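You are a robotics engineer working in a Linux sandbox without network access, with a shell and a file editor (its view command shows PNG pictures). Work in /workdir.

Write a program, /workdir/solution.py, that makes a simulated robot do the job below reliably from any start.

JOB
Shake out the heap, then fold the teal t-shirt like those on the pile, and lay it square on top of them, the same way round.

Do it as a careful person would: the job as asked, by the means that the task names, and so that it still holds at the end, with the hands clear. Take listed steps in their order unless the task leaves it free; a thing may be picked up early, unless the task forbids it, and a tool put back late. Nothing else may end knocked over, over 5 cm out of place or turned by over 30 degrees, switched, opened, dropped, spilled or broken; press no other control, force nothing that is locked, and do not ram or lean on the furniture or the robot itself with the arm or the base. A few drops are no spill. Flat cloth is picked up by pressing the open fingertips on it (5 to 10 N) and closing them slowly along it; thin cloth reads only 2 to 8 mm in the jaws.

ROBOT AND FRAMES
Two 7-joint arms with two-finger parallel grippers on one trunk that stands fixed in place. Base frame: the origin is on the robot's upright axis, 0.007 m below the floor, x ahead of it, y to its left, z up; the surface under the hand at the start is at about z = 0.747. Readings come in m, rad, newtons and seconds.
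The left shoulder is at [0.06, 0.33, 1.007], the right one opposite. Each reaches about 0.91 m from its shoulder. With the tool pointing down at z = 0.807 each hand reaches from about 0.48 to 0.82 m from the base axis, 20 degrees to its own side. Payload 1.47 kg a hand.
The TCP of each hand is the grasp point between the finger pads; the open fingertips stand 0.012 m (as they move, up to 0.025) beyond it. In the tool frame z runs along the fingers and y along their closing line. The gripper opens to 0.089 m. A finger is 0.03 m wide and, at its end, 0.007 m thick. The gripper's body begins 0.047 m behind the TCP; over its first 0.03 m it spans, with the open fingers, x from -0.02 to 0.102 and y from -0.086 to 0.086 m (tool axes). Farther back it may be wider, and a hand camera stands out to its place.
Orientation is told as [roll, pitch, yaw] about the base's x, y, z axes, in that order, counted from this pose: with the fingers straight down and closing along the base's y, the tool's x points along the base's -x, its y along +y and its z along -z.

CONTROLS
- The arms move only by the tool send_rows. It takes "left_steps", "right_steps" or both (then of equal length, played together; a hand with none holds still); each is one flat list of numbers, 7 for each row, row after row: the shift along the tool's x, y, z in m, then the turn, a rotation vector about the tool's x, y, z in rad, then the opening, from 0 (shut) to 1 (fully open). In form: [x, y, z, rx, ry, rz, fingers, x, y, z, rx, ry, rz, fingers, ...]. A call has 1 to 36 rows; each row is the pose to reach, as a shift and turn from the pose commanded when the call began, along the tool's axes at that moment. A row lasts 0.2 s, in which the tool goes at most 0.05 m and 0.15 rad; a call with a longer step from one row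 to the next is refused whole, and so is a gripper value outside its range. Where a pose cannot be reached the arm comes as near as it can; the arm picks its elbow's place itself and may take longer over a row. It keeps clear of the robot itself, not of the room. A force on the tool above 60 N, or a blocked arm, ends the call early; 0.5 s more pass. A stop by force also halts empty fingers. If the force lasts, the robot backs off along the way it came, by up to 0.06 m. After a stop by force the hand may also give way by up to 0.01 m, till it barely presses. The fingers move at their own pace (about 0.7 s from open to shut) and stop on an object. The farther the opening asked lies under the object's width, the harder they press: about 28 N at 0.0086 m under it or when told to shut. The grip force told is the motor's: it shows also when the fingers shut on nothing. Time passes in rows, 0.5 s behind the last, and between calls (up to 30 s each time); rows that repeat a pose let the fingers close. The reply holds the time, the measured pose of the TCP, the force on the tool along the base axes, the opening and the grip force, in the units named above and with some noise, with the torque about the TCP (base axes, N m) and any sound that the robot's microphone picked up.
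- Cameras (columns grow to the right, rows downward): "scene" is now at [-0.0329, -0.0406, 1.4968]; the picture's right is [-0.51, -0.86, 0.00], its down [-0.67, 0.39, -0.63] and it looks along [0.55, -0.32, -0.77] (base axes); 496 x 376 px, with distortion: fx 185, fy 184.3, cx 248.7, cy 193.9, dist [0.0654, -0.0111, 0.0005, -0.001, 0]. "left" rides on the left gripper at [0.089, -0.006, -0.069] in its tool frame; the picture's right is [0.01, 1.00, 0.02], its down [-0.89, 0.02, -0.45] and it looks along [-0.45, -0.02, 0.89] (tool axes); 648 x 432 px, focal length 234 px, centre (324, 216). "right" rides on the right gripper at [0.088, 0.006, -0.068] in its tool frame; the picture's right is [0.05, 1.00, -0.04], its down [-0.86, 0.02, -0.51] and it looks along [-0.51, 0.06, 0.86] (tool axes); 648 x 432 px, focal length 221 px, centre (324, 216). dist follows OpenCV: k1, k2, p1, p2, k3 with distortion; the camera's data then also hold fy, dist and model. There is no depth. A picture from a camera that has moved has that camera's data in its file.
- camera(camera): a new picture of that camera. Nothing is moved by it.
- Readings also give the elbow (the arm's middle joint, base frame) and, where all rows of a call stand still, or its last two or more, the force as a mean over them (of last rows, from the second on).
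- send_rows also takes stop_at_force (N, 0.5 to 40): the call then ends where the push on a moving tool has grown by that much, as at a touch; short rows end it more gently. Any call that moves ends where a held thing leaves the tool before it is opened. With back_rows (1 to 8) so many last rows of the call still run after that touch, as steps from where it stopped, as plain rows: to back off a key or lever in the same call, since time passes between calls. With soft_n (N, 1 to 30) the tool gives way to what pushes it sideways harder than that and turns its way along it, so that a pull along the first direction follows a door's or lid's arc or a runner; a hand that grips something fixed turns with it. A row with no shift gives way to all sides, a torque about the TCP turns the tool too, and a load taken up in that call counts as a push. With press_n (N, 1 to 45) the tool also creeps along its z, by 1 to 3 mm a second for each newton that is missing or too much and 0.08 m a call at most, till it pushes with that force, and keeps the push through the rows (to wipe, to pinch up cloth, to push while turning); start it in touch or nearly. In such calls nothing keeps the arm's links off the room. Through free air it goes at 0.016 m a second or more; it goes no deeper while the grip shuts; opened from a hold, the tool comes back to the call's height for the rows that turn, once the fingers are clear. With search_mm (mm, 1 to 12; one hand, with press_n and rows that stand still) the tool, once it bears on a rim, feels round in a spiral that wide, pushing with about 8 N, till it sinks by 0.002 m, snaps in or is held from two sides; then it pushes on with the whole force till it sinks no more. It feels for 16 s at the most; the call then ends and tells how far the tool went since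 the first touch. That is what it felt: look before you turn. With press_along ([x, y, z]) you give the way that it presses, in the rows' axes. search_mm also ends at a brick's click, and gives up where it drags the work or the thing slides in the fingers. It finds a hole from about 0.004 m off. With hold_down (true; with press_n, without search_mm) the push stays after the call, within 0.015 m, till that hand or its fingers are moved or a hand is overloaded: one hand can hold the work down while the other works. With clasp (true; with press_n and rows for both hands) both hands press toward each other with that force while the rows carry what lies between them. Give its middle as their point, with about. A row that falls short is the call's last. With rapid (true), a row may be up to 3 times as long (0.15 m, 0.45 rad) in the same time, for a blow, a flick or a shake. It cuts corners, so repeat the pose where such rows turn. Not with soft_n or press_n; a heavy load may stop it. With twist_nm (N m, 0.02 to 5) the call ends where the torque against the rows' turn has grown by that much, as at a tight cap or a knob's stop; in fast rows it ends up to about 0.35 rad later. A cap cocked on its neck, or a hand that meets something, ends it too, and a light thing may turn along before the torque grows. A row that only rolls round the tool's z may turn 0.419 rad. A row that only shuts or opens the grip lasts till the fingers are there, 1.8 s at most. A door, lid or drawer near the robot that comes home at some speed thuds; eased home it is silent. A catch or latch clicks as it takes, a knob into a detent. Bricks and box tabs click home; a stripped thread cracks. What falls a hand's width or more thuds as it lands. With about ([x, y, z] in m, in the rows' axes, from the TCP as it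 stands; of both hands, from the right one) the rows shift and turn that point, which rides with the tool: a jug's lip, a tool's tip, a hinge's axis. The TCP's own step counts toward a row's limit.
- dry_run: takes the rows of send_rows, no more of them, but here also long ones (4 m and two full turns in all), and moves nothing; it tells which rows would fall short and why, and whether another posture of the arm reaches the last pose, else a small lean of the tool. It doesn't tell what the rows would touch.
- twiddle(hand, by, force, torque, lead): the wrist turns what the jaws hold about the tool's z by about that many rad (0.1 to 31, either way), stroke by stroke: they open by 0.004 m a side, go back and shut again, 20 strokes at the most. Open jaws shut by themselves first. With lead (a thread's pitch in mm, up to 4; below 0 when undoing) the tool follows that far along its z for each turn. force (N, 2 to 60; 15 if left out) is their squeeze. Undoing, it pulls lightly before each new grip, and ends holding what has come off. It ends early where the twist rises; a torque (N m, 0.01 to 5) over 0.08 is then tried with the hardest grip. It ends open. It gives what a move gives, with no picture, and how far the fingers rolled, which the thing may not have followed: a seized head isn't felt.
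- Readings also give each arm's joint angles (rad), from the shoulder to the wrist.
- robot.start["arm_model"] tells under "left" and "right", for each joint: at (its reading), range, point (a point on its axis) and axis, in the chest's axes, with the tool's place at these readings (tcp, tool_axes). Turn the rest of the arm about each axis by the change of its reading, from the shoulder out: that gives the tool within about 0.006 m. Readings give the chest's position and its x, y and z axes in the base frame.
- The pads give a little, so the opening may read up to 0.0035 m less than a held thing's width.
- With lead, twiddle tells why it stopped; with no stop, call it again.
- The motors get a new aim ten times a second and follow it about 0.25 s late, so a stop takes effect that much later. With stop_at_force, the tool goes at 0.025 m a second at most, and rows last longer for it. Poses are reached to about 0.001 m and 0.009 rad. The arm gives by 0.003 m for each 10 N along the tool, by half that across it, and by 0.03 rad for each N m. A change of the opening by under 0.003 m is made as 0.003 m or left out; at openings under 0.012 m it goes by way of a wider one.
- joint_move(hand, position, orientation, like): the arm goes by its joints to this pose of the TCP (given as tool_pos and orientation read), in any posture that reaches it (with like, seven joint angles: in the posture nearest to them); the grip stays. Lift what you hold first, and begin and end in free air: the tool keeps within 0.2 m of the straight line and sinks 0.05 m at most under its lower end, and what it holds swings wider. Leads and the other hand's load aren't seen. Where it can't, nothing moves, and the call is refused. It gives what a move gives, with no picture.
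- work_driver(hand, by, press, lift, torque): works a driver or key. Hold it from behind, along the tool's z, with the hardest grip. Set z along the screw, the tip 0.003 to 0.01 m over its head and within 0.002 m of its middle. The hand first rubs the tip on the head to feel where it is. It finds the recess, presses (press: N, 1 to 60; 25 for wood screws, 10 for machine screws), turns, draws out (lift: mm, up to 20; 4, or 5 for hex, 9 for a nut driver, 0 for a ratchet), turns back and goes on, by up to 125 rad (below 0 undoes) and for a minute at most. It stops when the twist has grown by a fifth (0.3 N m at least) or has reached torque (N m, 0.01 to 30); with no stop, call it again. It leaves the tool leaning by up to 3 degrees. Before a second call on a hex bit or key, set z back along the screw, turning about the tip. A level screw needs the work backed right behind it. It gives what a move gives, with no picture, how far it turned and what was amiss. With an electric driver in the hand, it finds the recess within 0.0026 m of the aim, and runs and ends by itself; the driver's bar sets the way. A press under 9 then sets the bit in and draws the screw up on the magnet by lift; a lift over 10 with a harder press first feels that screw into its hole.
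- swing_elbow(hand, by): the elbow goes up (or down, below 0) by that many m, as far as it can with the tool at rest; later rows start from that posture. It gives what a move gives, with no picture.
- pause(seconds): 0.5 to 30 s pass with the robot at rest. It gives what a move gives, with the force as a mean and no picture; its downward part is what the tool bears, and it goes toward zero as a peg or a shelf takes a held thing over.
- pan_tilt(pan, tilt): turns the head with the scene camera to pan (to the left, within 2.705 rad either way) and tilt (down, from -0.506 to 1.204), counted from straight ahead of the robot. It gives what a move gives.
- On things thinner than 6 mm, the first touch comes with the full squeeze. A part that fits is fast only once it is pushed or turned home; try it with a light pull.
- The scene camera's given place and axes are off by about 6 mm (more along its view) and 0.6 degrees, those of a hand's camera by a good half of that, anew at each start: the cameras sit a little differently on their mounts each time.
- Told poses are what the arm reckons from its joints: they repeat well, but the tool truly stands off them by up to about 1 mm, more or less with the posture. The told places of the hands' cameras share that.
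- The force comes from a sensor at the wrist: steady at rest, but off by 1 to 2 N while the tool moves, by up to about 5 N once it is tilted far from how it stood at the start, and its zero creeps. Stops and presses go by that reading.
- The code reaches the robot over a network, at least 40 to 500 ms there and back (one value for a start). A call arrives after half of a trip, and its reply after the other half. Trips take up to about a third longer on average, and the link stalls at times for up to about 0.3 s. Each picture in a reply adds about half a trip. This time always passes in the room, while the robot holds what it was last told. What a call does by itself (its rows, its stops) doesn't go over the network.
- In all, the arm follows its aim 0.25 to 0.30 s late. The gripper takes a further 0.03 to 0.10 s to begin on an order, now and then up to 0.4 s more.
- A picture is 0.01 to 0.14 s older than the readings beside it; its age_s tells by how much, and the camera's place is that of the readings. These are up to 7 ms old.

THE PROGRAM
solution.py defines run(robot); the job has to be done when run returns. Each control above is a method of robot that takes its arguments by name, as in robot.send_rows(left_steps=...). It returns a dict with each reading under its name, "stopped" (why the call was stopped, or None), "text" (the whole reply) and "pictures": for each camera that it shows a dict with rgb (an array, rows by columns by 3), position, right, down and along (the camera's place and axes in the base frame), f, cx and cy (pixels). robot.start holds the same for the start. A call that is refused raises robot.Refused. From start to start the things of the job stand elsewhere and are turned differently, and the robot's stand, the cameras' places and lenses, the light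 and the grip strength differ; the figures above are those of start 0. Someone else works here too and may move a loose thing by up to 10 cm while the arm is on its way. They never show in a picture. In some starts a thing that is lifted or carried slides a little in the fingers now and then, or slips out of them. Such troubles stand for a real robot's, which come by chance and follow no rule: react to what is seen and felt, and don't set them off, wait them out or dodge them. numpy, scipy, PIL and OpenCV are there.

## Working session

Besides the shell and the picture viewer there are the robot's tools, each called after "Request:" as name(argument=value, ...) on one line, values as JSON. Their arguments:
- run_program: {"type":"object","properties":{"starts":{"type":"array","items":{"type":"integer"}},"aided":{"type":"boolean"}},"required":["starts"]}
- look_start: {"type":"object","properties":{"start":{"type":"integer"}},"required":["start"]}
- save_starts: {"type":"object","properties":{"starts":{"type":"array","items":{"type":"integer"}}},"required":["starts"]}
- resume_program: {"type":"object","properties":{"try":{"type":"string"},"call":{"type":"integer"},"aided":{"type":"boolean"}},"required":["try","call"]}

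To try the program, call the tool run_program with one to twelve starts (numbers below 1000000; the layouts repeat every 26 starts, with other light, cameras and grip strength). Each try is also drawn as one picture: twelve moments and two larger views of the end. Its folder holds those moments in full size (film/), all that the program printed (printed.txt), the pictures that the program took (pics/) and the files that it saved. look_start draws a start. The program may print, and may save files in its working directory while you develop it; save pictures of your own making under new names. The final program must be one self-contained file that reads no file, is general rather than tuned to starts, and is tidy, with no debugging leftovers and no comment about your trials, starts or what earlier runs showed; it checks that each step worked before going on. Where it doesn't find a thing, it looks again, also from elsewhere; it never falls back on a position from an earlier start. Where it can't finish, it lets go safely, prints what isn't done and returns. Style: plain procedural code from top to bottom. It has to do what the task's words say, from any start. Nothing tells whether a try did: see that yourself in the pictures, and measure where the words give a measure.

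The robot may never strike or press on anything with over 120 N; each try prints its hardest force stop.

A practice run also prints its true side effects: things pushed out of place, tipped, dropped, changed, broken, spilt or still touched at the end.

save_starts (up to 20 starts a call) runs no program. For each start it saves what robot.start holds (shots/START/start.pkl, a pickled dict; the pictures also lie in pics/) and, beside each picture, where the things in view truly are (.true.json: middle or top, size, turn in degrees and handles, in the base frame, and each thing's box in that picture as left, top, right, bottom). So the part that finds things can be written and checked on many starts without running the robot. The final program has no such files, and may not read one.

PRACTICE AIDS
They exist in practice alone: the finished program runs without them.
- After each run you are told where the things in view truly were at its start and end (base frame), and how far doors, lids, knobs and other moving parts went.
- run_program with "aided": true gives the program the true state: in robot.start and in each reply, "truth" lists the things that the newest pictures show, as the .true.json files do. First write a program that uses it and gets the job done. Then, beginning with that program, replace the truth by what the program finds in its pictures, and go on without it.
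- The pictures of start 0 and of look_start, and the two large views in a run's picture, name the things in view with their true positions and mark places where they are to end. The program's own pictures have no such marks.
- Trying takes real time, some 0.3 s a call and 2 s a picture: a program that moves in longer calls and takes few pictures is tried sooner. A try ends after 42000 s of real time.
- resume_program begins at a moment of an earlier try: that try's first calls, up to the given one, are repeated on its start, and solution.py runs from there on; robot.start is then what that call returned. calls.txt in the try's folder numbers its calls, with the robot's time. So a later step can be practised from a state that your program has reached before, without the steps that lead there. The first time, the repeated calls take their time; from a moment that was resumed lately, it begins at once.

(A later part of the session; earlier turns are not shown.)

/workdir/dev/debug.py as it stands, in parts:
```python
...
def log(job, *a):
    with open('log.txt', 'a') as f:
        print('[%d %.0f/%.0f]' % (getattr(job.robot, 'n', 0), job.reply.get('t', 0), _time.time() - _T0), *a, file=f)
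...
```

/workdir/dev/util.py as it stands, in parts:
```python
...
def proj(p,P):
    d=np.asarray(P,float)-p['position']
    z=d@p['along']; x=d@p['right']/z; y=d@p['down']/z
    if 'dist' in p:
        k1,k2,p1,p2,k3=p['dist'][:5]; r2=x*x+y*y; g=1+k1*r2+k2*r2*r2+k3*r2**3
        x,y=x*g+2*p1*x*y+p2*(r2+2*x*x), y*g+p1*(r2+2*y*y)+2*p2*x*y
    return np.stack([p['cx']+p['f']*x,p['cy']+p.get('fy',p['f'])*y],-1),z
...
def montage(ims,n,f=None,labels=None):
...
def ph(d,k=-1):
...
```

View /workdir/view/a.png

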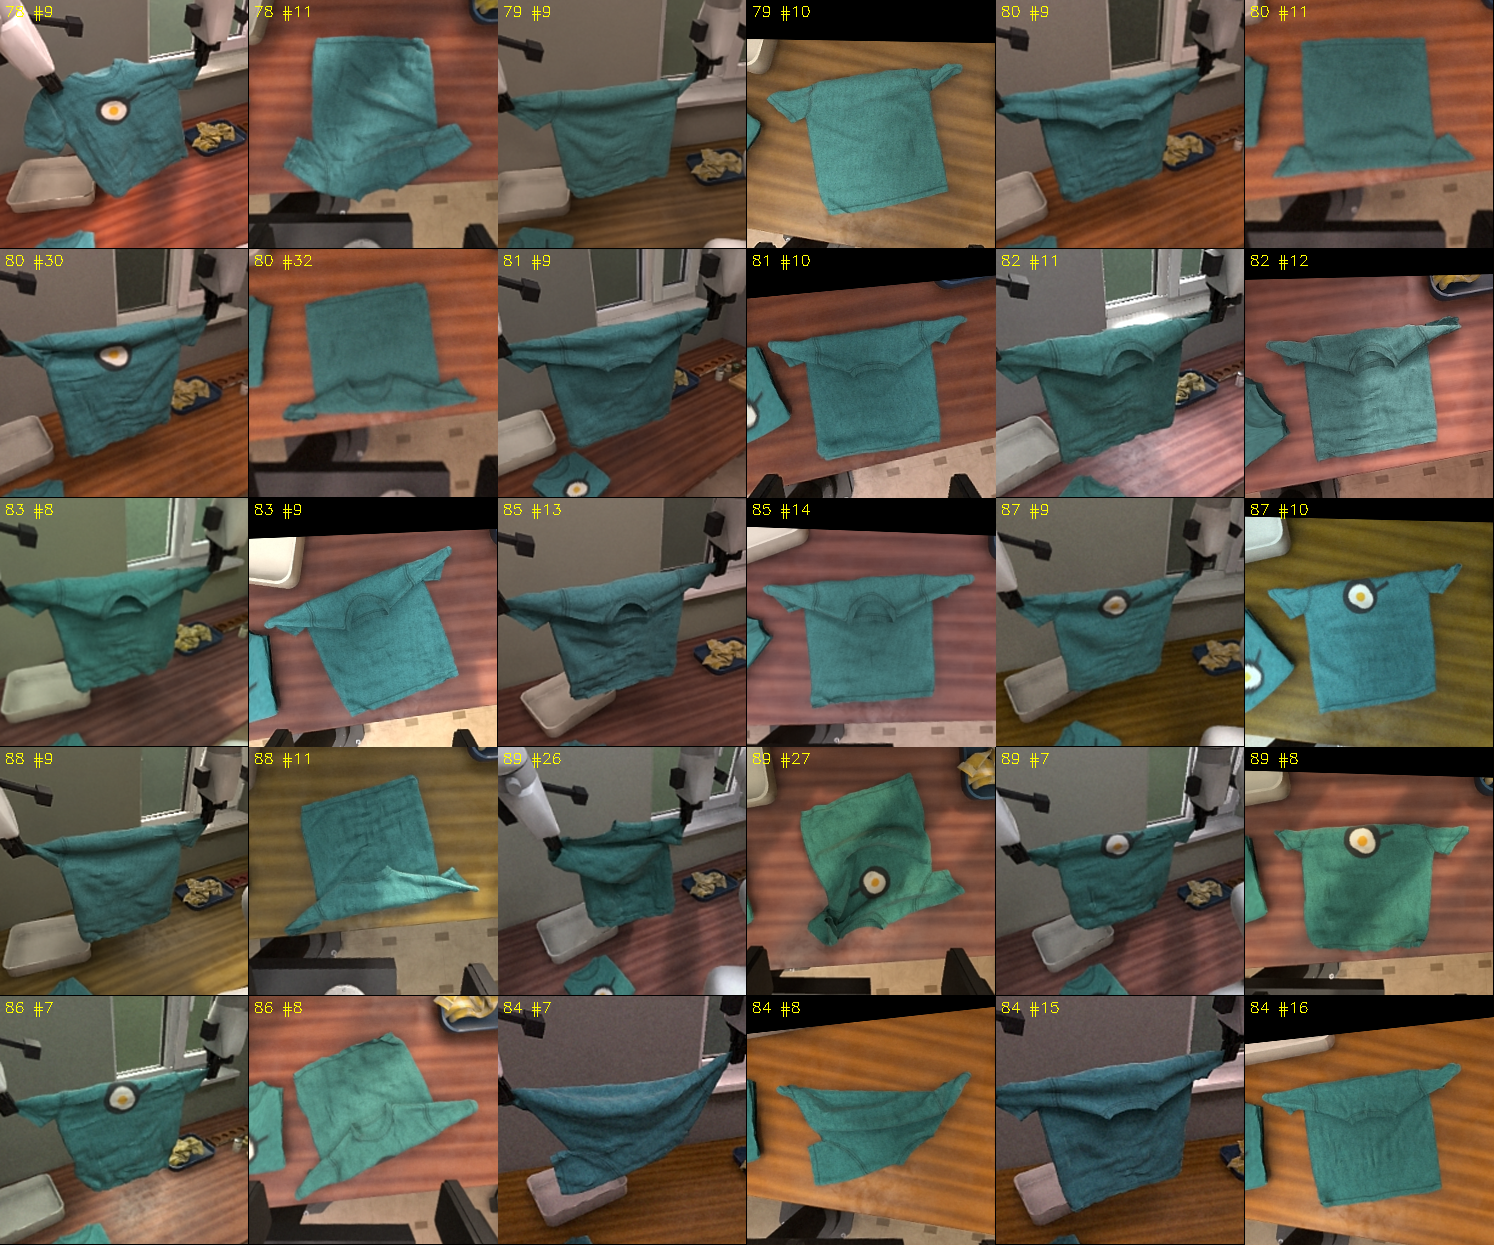

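```bash
cd /workdir && for d in runs/028_start*; do echo -n "${d: -2} "; grep -h "SIDE\|PULL\|NEAT\|OPEN" $d/log.txt | awk '/SIDE/{printf "%s%d ", ($5>0?"S":"H"), $6*1000} /PULL/{printf "(p%d) ", $5*1000} /NEAT/{printf "=> w%d\n   ", $NF*1000}'; echo; done | grep -v '^ *$'; sed -n 1,40p dev/e6.py
```

```text
78 S110 (p3) S7 H57 (p0) H-19 S117 (p1) S-5 H28 => w196
   S119 (p4) S4 H54 (p0) H17 S110 (p0) S-10 H50 (p0) H9 => w197
79 S97 (p1) S-7 H61 (p0) H0 S107 (p11) S-9 H56 (p0) H-1 => w181
80 S103 (p5) S-4 H55 (p0) H24 S107 (p1) S-9 H69 (p0) H6 => w194
   S97 (p2) S-1 H67 (p0) H1 S95 (p4) S-5 H66 (p0) H-6 => w189
   => w205
81 S114 (p34) S2 H35 (p0) H13 S94 (p0) S-8 H12 => w202
   S98 (p0) S-2 H53 (p0) H-13 S105 (p2) S-3 H60 (p0) H0 => w180
82 S131 (p0) S-8 H57 (p0) H-5 S104 (p9) S-5 H50 (p3) H-20 
83 
84 S91 (p2) S2 H60 (p0) H-4 S93 (p0) S-3 H57 (p0) H0 => w191
85 S139 (p31) S5 H69 (p15) H0 S118 (p50) S-45 H8 => w205
86 S98 (p0) S-5 H41 (p0) H7 S145 (p13) S-2 H63 (p0) H0 => w187
   => w197
87 S90 (p17) S3 H60 (p0) H8 S80 (p0) S4 H20 => w209
   S102 (p0) S-4 H63 (p0) H-3 S94 (p0) S-8 H63 (p6) H-10 => w173
   => w183
88 S100 (p22) S-3 H61 (p2) H1 S97 (p25) S-7 H5 => w197
   => w192
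89 S93 (p0) S-1 H60 (p0) H-1 S103 (p0) S0 H45 (p0) H22 => w202
   S122 (p18) S-4 H57 (p21) H-2 S147 (p19) S-7 H78 (p20) H-13 => w196
   => w206

def tip_pose(hand, tip, yaw, gap, lean=0.0, roll=0.0):
    a, b = [v.ravel() for v in np.meshgrid(lean + np.arange(-1, 1.01, .04), roll + np.arange(-1, 1.01, .04))]
    toward = a[:, None] * ray(yaw) + b[:, None] * left_of(ray(yaw))
    tilt = np.linalg.norm(toward, axis=1)
    along = np.column_stack([toward * np.sinc(tilt / np.pi)[:, None], -np.cos(tilt)])
    tcp = np.asarray(tip) - 0.025 * along + np.outer(0.012 * np.abs(np.sin(a)) + (0.006 + gap / 2) * np.abs(np.sin(b)), [0, 0, 1])
    wrist = tcp - HAND_LENGTH * along - SHOULDER[hand]
    axial = (wrist * along).sum(-1)
    spare = WRIST_REACH - np.hypot(axial, np.sqrt((wrist ** 2).sum(-1) - axial ** 2) - WRIST_OFFSET)
    k = np.argmin((a - lean) ** 2 + 4 * (b - roll) ** 2 + 300 * np.maximum(0.014 - spare, 0))
    return np.array([*tcp[k], yaw, *(-left_of(toward[k])), gap])

def pair_at(job, middle, line, span, height, gap=0.0, roll=0.0):
    return {h: tip_pose(h, [*(middle + s * span / 2 * ray(line)), job.table + height], line, gap, l, roll) for h, s, l in zip(HANDS, (-1, 1), (0.25, -0.1))}

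def move2(job, stations, mover=glide, **options):
    poses = [pair_at(job, *s) for s in stations]
    return mover(job, {h: [p[h] for p in poses] for h in HANDS}, **options)

def slide(job, point, yaw, target, turn, force=4, gap=0.07):
    down = tip_pose('right', [*point, job.table + 0.014], yaw, gap)
    glide(job, {'right': [changed(down, (0, 0, 0.1)), down]})
    n = int(max(np.linalg.norm(target - point) / 0.015, abs(turn) / 0.08)) + 1
    play(job, {'right': [down] * 4 + [tip_pose('right', [*(point + k * (target - point)), job.table + 0.014], yaw + k * turn, gap) for k in np.linspace(0, 1, n)]}, press_n=force)
    glide(job, {'right': [changed(where(job, 'right'), (0, 0, 0.08))]})

def box_of(shirt, along):
    edge = outline(shirt.mask)
    angle = heading(along)
    angle += wrap(np.radians(cv2.minAreaRect(edge.astype(np.float32))[2]) - angle, np.pi / 2)
    along = ray(angle)
    local = turned(edge, -angle)
    low, high = np.percentile(local[:, 0], [4, 99])
    ends = []
    for sel in (local[:, 0] < low + 0.06, local[:, 0] > high - 0.08):
        ends.append(np.percentile(local[sel, 1], [6, 94]))
    return along, low, high, ends

def pinch2(job, edge_mid, out, line, span, bite, gap, shift=0.5, h=0.008, force=7, roll=0.0):
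```

```bash
cd /workdir && for d in runs/0{08,09,1,2}*_start1; do grep -n "press_n': [234]}" $d/log.txt | grep -v " l \[" | head -3 | sed "s|^|$d |" | cut -c1-150; done; sed -n 48,80p dev/e6.py
```

```text
runs/010_start1 3:[3 304/57]  mv r [ 0.51  -0.22   0.77  -1.449 -0.001  0.009] F[-0.5, -1.0, 4.4] g69.8:1 {'press_n': 4} 
    along, low, high, ends = box_of(shirt, along)
    across = left_of(along)
    line = -np.pi / 2 + wrap(heading(across) + np.pi / 2)
    hem = low * along + ends[0].mean() * across
    top = (high - 0.02) * along + ends[1].mean() * across
    span = np.ptp(ends[0]) - 0.04
    log(job, 'strip', high - low, np.ptp(ends, axis=1), heading(along))
    pinch2(job, hem, -along, line, span, bite, 0.04)
    a, b = hem + (bite - drag) * along, top - (bite + drag) * along
    r = np.linalg.norm(b - a) / 2
    route = [(a + (b - a) * (1 - np.cos(p)) / 2, line, span, 0.006 + 0.014 * p / np.pi + arch * r * np.sin(p)) for p in np.linspace(0, np.pi, 9)[1:]]
    move2(job, [(hem + (bite + .01) * along, line, span, 0.06)] + route[1:4]); snap(job); photo(job, 'right')
    move2(job, route[4:]); snap(job)
    let_go(job, dict.fromkeys(HANDS, 0.04 * along))
    park(job, 'left')
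    return along

def transfer2(job, shirt, along, bite=0.05, gap=0.055, roll=0.07):
    along, low, high, ends = box_of(shirt, along)
    across = left_of(along)
    line = -np.pi / 2 + wrap(heading(across) + np.pi / 2)
    top = high * along + ends[1].mean() * across
    span = np.ptp(ends[1]) - 0.04
    log(job, 'packet', high - low, np.ptp(ends, axis=1), heading(along))
    pinch2(job, top, along, line, span, bite, gap, roll=roll); snap(job)
    hang = high - low - bite
    toward, line2 = ray(job.pile.angle), job.pile.angle - np.pi / 2
    end = job.pile.centre + ((high - low) / 2 - bite) * toward
    here = top - bite * along
    P = PILE_HEIGHT
    move2(job, [(here - 0.2 * hang * along, line, span, 0.6 * hang), (here - 0.8 * hang * along, line, span, P + hang + 0.05)]); snap(job)
    move2(job, [(end - (hang + 0.02) * toward, line2, span, P + hang + 0.05)]); snap(job)
    move2(job, [(end - back * toward, line2, span, P + rise) for back, rise in ((hang, hang), (0.6 * hang, 0.72 * hang), (0.2 * hang, 0.35 * hang), (0, 0.015))], step=0.03); snap(job)grep: runs/009*_start1/log.txt: No such file or directory
```

```bash
cd /workdir && head -8 runs/010_start1/log.txt | cut -c1-200; python3 dev/seq.py 1.2 4 0.27 010_start1:1,2,3 007_start1:-1
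```

```text
[1 296/5] photo 1 right {'own_corners': [[0.462, -0.093, 0.76], [0.552, -0.129, 0.761], [0.465, -0.417, 0.754], [0.516, -0.399, 0.775]], 'neck': [0.477, -0.498, 0.75], 'lies_open': 0.48, 'top_z': 0.78
[2 300/9]  mv r [ 0.514 -0.293  0.787 -0.046  0.002 -0.003] F[-0.1, 0.3, 0.2] g69.5:0  
[3 304/57]  mv r [ 0.51  -0.22   0.77  -1.449 -0.001  0.009] F[-0.5, -1.0, 4.4] g69.8:1 {'press_n': 4} 
[4 306/71]  mv r [ 0.509 -0.22   0.848 -1.447  0.002  0.   ] F[-0.2, 0.1, 0.1] g69.5:0  
[5 310/74]  mv r [ 0.456 -0.291  1.155 -0.006 -0.004 -0.356] F[-0.3, 0.4, 0.1] g87.5:0  
[6 310/75] photo 2 right {'own_corners': [[0.521, -0.045, 0.771], [0.595, -0.137, 0.762], [0.399, -0.299, 0.753], [0.453, -0.302, 0.775]], 'neck': [0.373, -0.378, 0.75], 'lies_open': 0.43, 'top_z': 0.
[6 310/75] strip 0.18579167915469852 [0.367 0.367] 2.5556349623818804
[7 316/85]  mv l [ 0.655 -0.132  0.788 -2.156 -0.319 -0.033] F[-0.6, 0.7, 0.3] g40.0:0 r [ 0.473 -0.415  0.781 -2.152  0.082 -0.054] F[-0.1, 0.2, 0.0] g40.0:0  
```

View /workdir/view/a.png

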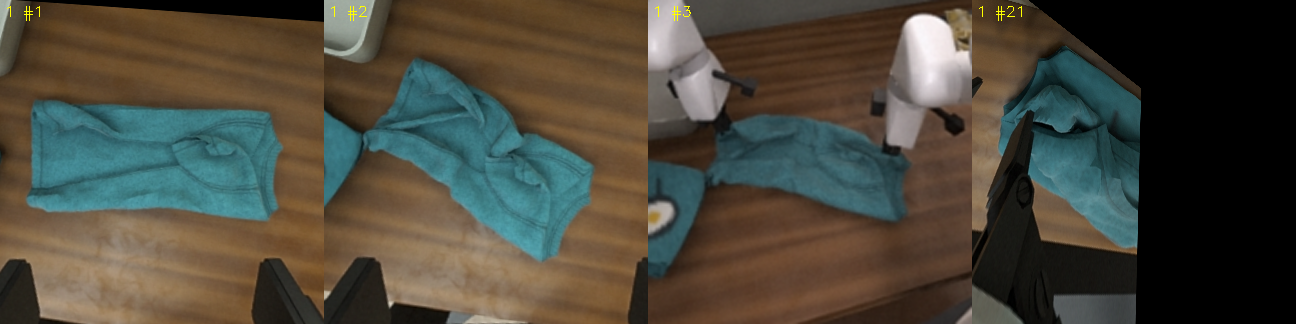

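```bash
cd /workdir && cat > dev/t_hem.py <<'E'
import sys,glob,re,numpy as np
F=lambda s:[float(x) for x in re.findall(r'-?\d+\.?\d*(?:e-?\d+)?',s)]
for d in sorted(glob.glob('/workdir/runs/%s*'%sys.argv[1])):
    L=[l.split('] ',1)[1] for l in open(d+'/log.txt') if ' photo ' not in l and '] ' in l]
    for i,l in enumerate(L):
        if "'HEM'" in l:
            p=np.reshape(F(l),(2,2)); s='%s at %.2f span %.3f'%(d[-2:],p[:,0].mean(),np.linalg.norm(p[0]-p[1]))
            for j in range(i+1,min(i+16,len(L))):
                m=L[j]
                if "press_n': 7" in m: s+=' g'+','.join(re.findall(r'g(\d+\.\d)',m))
                if m.startswith('HANG'): s+=' taut %.3f'%F(m)[0]
                if m.startswith('LAY'):
                    f=[F(x) for x in re.findall(r'F\[[^]]*\]',L[j+1])]; s+=' way %+d cost %.1f Fy %.1f'%(F(m)[4],F(m)[0],(f[1][1]-f[0][1])/2)
                if m.startswith('OPEN'): s+=' hem %.1f'%F(m)[2]; break
            print(s)
E
python3 dev/t_hem.py 028
```

```text
78 at 0.62 span 0.244 g4.8,5.3 taut 0.257 way -1 cost 0.5 Fy -0.3 hem 1.0
78 at 0.57 span 0.265 g5.3,3.2 taut 0.278 way -1 cost 0.5 Fy -0.1 hem 0.6
79 at 0.34 span 0.278 g3.9,5.7 taut 0.299 way +1 cost 0.1 Fy 0.2 hem 0.6
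80 at 0.63 span 0.277 g3.6,2.9 taut 0.287 way -1 cost 0.2 Fy -0.2 hem 0.1
80 at 0.60 span 0.270 g4.0,6.8 taut 0.285 way -1 cost 0.2 Fy 0.2 hem 0.2
81 at 0.45 span 0.275 g7.6,3.9 taut 0.293 way -1 cost 2.6 Fy 0.1 hem 0.2
81 at 0.74 span 0.259 g2.3,2.8 taut 0.274 way -1 cost 2.7 Fy -0.1 hem 0.2
82 at 0.47 span 0.276 g6.0,5.5 taut 0.291 way +1 cost 2.5 Fy -0.1 hem 0.5
83 at 0.40 span 0.263 g3.7,7.1 taut 0.281 way +1 cost 0.3 Fy 0.1 hem 1.1
83 at 0.38 span 0.262 g4.0,7.1 taut 0.279 way +1 cost 0.3 Fy 0.0 hem 1.3
83 at 0.37 span 0.279 g6.5,4.3 taut 0.291 way +1 cost 0.3 Fy 0.3 hem 1.5
83 at 0.38 span 0.267 g7.7,6.8 taut 0.289 way +1 cost 0.3 Fy 0.2 hem 1.9
83 at 0.38 span 0.273 g6.8,7.1 taut 0.280 way +1 cost 0.3 Fy 0.2 hem 2.1
83 at 0.38 span 0.272 g7.7,6.8 taut 0.290 way +1 cost 0.3 Fy 0.5 hem 2.3
83 at 0.37 span 0.279 g6.8,6.8 taut 0.291 way +1 cost 0.3 Fy 0.2 hem 2.8
83 at 0.38 span 0.275 g7.1,6.8 taut 0.289 way +1 cost 0.3 Fy 0.0 hem 2.8
83 at 0.38 span 0.271 g6.8,7.1 taut 0.284 way +1 cost 0.3 Fy 0.0 hem 2.8
83 at 0.38 span 0.274 g7.1,6.8 taut 0.288 way +1 cost 0.3 Fy 0.6 hem 2.9
84 at 0.48 span 0.273 g3.2,3.7 taut 0.298 way +1 cost 0.2 Fy 0.5 hem 4.6
84 at 0.38 span 0.273 g7.1,6.0 taut 0.280 way -1 cost 0.4 Fy 0.6 hem 0.8
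84 at 0.71 span 0.267 g3.2,6.0 taut 0.275 way -1 cost 0.4 Fy 0.7 hem 0.7
85 at 0.32 span 0.278 g5.9,5.9 taut 0.303 way +1 cost 0.3 Fy -0.1 hem 0.2
86 at 0.62 span 0.245 g3.0,6.5 taut 0.271 way -1 cost 0.7 Fy -0.1 hem 0.8
87 at 0.33 span 0.271 g4.0,4.0 taut 0.293 way -1 cost 0.4 Fy 0.3 hem 0.6
87 at 0.35 span 0.278 g4.0,3.6 taut 0.298 way +1 cost 0.2 Fy -0.2 hem 0.7
88 at 0.60 span 0.272 g5.7,3.2 taut 0.287 way +1 cost 0.2 Fy 0.2 hem 0.4
89 at 0.29 span 0.249 g5.9,5.2 taut 0.274 way -1 cost 2.3 Fy 0.2 hem 0.5
89 at 0.66 span 0.267 g4.9,4.9 taut 0.276 way +1 cost 1.2 Fy 0.4 hem 0.3
89 at 0.26 span 0.271 g5.2,5.2 taut 0.291 way +1 cost 1.1 Fy 0.2 hem 1.1
```

```bash
cd /workdir && for r in 84:18 85:18 85:156; do grep -A2 -B1 "^\[${r#*:} " runs/028_start${r%:*}/log.txt | grep -v photo | cut -c1-330; echo; done; grep -v photo runs/028_start79/log.txt | awk '/NEAT/{f=1} f' | grep "UP\|press" | head -8 | cut -c1-220; cat dev/ed.py
```

```text
[17 46/215]  mv r [ 0.581 -0.433  0.776 -0.273  0.004 -0.001] F[0.8, 1.3, 7.1] g7.1:6 {'press_n': 7} 
[18 49/280]  mv r [ 0.449 -0.272  1.191 -0.691  0.098  0.072] F[-0.4, -0.1, 0.2] g0.0:19  !! stopped in row 13 (right hand): the held thing left the tool; the commanded pose is now the measured one ['stopped in row 13 (right hand): the held thing left the tool; the commanded pose is now the measured one']
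[19 52/294]  mv r [ 0.461 -0.288  1.261 -0.691  0.096  0.072] F[0.3, 0.1, 0.2] g29.9:0  
[20 53/295]  mv l [ 0.4    0.25   1.12  -0.236 -0.003 -0.003] F[0.2, -0.1, 0.4] g88.8:0  

[17 48/306]  mv r [ 0.41  -0.393  0.78  -0.528 -0.002  0.001] F[-0.6, 1.4, 6.7] g6.8:7 {'press_n': 7} 
[18 51/377]  mv r [ 0.401 -0.298  1.133  0.57   0.111  0.017] F[0.3, 0.1, -0.4] g0.0:22  !! stopped in row 13 (right hand): the held thing left the tool; the commanded pose is now the measured one ['stopped in row 13 (right hand): the held thing left the tool; the commanded pose is now the measured one']
[19 54/386]  mv r [ 0.405 -0.318  1.202  0.568  0.112  0.02 ] F[0.3, -0.1, -0.4] g29.9:0  
[20 56/388]  mv l [ 0.4    0.25   1.12  -0.233  0.005  0.002] F[0.0, -0.1, -0.1] g88.9:0  

[155 511/4856]  mv r [ 0.38  -0.312  0.776  1.627  0.     0.   ] F[0.1, 0.1, 6.9] g6.4:5 {'press_n': 7} 
[156 515/4922]  mv r [ 0.385 -0.258  1.124  0.197  0.113  0.018] F[1.2, -0.5, -0.7] g0.0:20  !! stopped in row 16 (right hand): the held thing left the tool; the commanded pose is now the measured one ['stopped in row 16 (right hand): the held thing left the tool; the commanded pose is now the measured one']
[157 518/4934]  mv r [ 0.388 -0.279  1.194  0.198  0.113  0.019] F[1.3, 0.0, -0.3] g29.9:0  
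[158 519/4935]  mv l [ 0.401  0.249  1.121 -0.233 -0.003  0.006] F[0.1, -0.1, -0.2] g86.5:0  

[103 300/3169]  mv l [ 0.651 -0.192  0.78  -1.436  0.065 -0.643] F[3.3, 0.5, 8.7] g1.5:25 r [ 0.67  -0.323  0.777 -1.434 -0.075  0.103] F[2.0, 0.0, 6.6] g0.0:16 {'press_n': 7} 
[111 322/3289]  mv l [ 0.69  -0.188  0.779 -1.407  0.205 -0.879] F[3.9, 0.6, 8.8] g2.4:12 r [ 0.712 -0.324  0.777 -1.41  -0.083  0.098] F[1.7, -0.1, 6.5] g4.8:28 {'press_n': 7} 
[113 324/3332] UP? left 0.4652777777777778 1.0
[120 347/3448]  mv l [ 0.683 -0.189  0.778 -1.484  0.174 -0.882] F[3.5, 1.5, 8.3] g3.3:5 r [ 0.697 -0.324  0.777 -1.489 -0.067  0.105] F[2.5, 0.5, 7.3] g6.9:9 {'press_n': 7} 
[122 349/3486] UP? left 0.4652777777777778 1.0
[138 388/3704]  mv r [ 0.84  -0.258  0.779 -0.791  0.352 -0.227] F[-1.8, -0.2, 7.1] g3.9:27 {'press_n': 7} 
[146 421/4042]  mv r [ 0.483 -0.272  0.778  1.346  0.004  0.001] F[-0.6, 0.8, 6.5] g4.8:5 {'press_n': 7} 
[155 457/4409]  mv r [ 0.458 -0.528  0.779 -0.257 -0.001 -0.003] F[0.3, 0.4, 6.9] g7.5:9 {'press_n': 7} 
import re
def sub(f,a,b,n=1):
    f='/workdir/src/'+f if '/' not in f else f
    s=open(f).read(); assert a in s,(f,a); assert n==0 or s.count(a)==n,(f,a,s.count(a)); open(f,'w').write(s.replace(a,b))
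def fn(name,new):
    """replace the top-level function `name` wherever it is in src/"""
    import glob
    for f in sorted(glob.glob('/workdir/src/*.py')):
        s=open(f).read()
        m=re.search(r'^def %s\(.*?(?=^\S|\Z)'%name,s+'',re.S|re.M)
        if m:
            old=m.group(0); tail=old[len(old.rstrip('\n')):]
            open(f,'w').write(s.replace(old,new.strip('\n')+tail if new.strip() else '')); return
    raise KeyError(name)
```

```bash
cd /workdir && cat > dev/rawm.py <<'E'
# rawm.py width ncol run:k1,k2 ... raw pictures
from util import *
w=int(sys.argv[1]); h=w*2//3; ims=[];L=[]
for a in sys.argv[3:]:
    d,ks=a.split(':')
    for k in ks.split(','):
        job,p,T=ph(d,int(k)); im=p['rgb']
        if im.shape[1]==496:
            c=proj(p,T['centre'] if T else job.reply['right_tool_pos'])[0].astype(int); im=np.pad(im,((90,90),(90,90),(0,0)))[c[1]+30:c[1]+150,c[0]:c[0]+180]
        ims.append(cv2.resize(im,(w,h),interpolation=cv2.INTER_CUBIC));L.append(d.split('start')[1]+' #'+k)
montage(ims,int(sys.argv[2]),'view/a.png',L)
E
python3 dev/rawm.py 390 4 028_start79:22,24,25,27,28,29,30; grep -A8 "^\[103 " runs/028_start79/log.txt | cut -c1-170 | head -5
```

```text
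[103 300/3169]  mv l [ 0.651 -0.192  0.78  -1.436  0.065 -0.643] F[3.3, 0.5, 8.7] g1.5:25 r [ 0.67  -0.323  0.777 -1.434 -0.075  0.103] F[2.0, 0.0, 6.6] g0.0:16 {'press_n
[104 303/3219]  mv l [ 0.718 -0.183  0.841 -1.432  0.22  -0.756] F[2.2, -0.5, -0.4] g30.0:0 r [ 0.737 -0.314  0.841 -1.435 -0.084  0.105] F[0.4, 0.2, -0.2] g30.0:0  
[105 308/3222]  mv l [ 0.402  0.251  1.121 -0.234 -0.003 -0.001] F[0.4, 0.1, -0.2] g87.6:0  
[106 312/3226]  mv r [ 0.429 -0.276  1.113  0.003  0.312 -0.003] F[-0.1, 0.2, 0.2] g88.8:0  
[107 312/3226] photo 23 right {'own_corners': [[0.384, -0.404, 0.762], [0.366, -0.266, 0.768], [0.659, -0.227, 0.764], [0.63, -0.292, 0.777]], 'neck': [0.734, -0.246, 0.7
```

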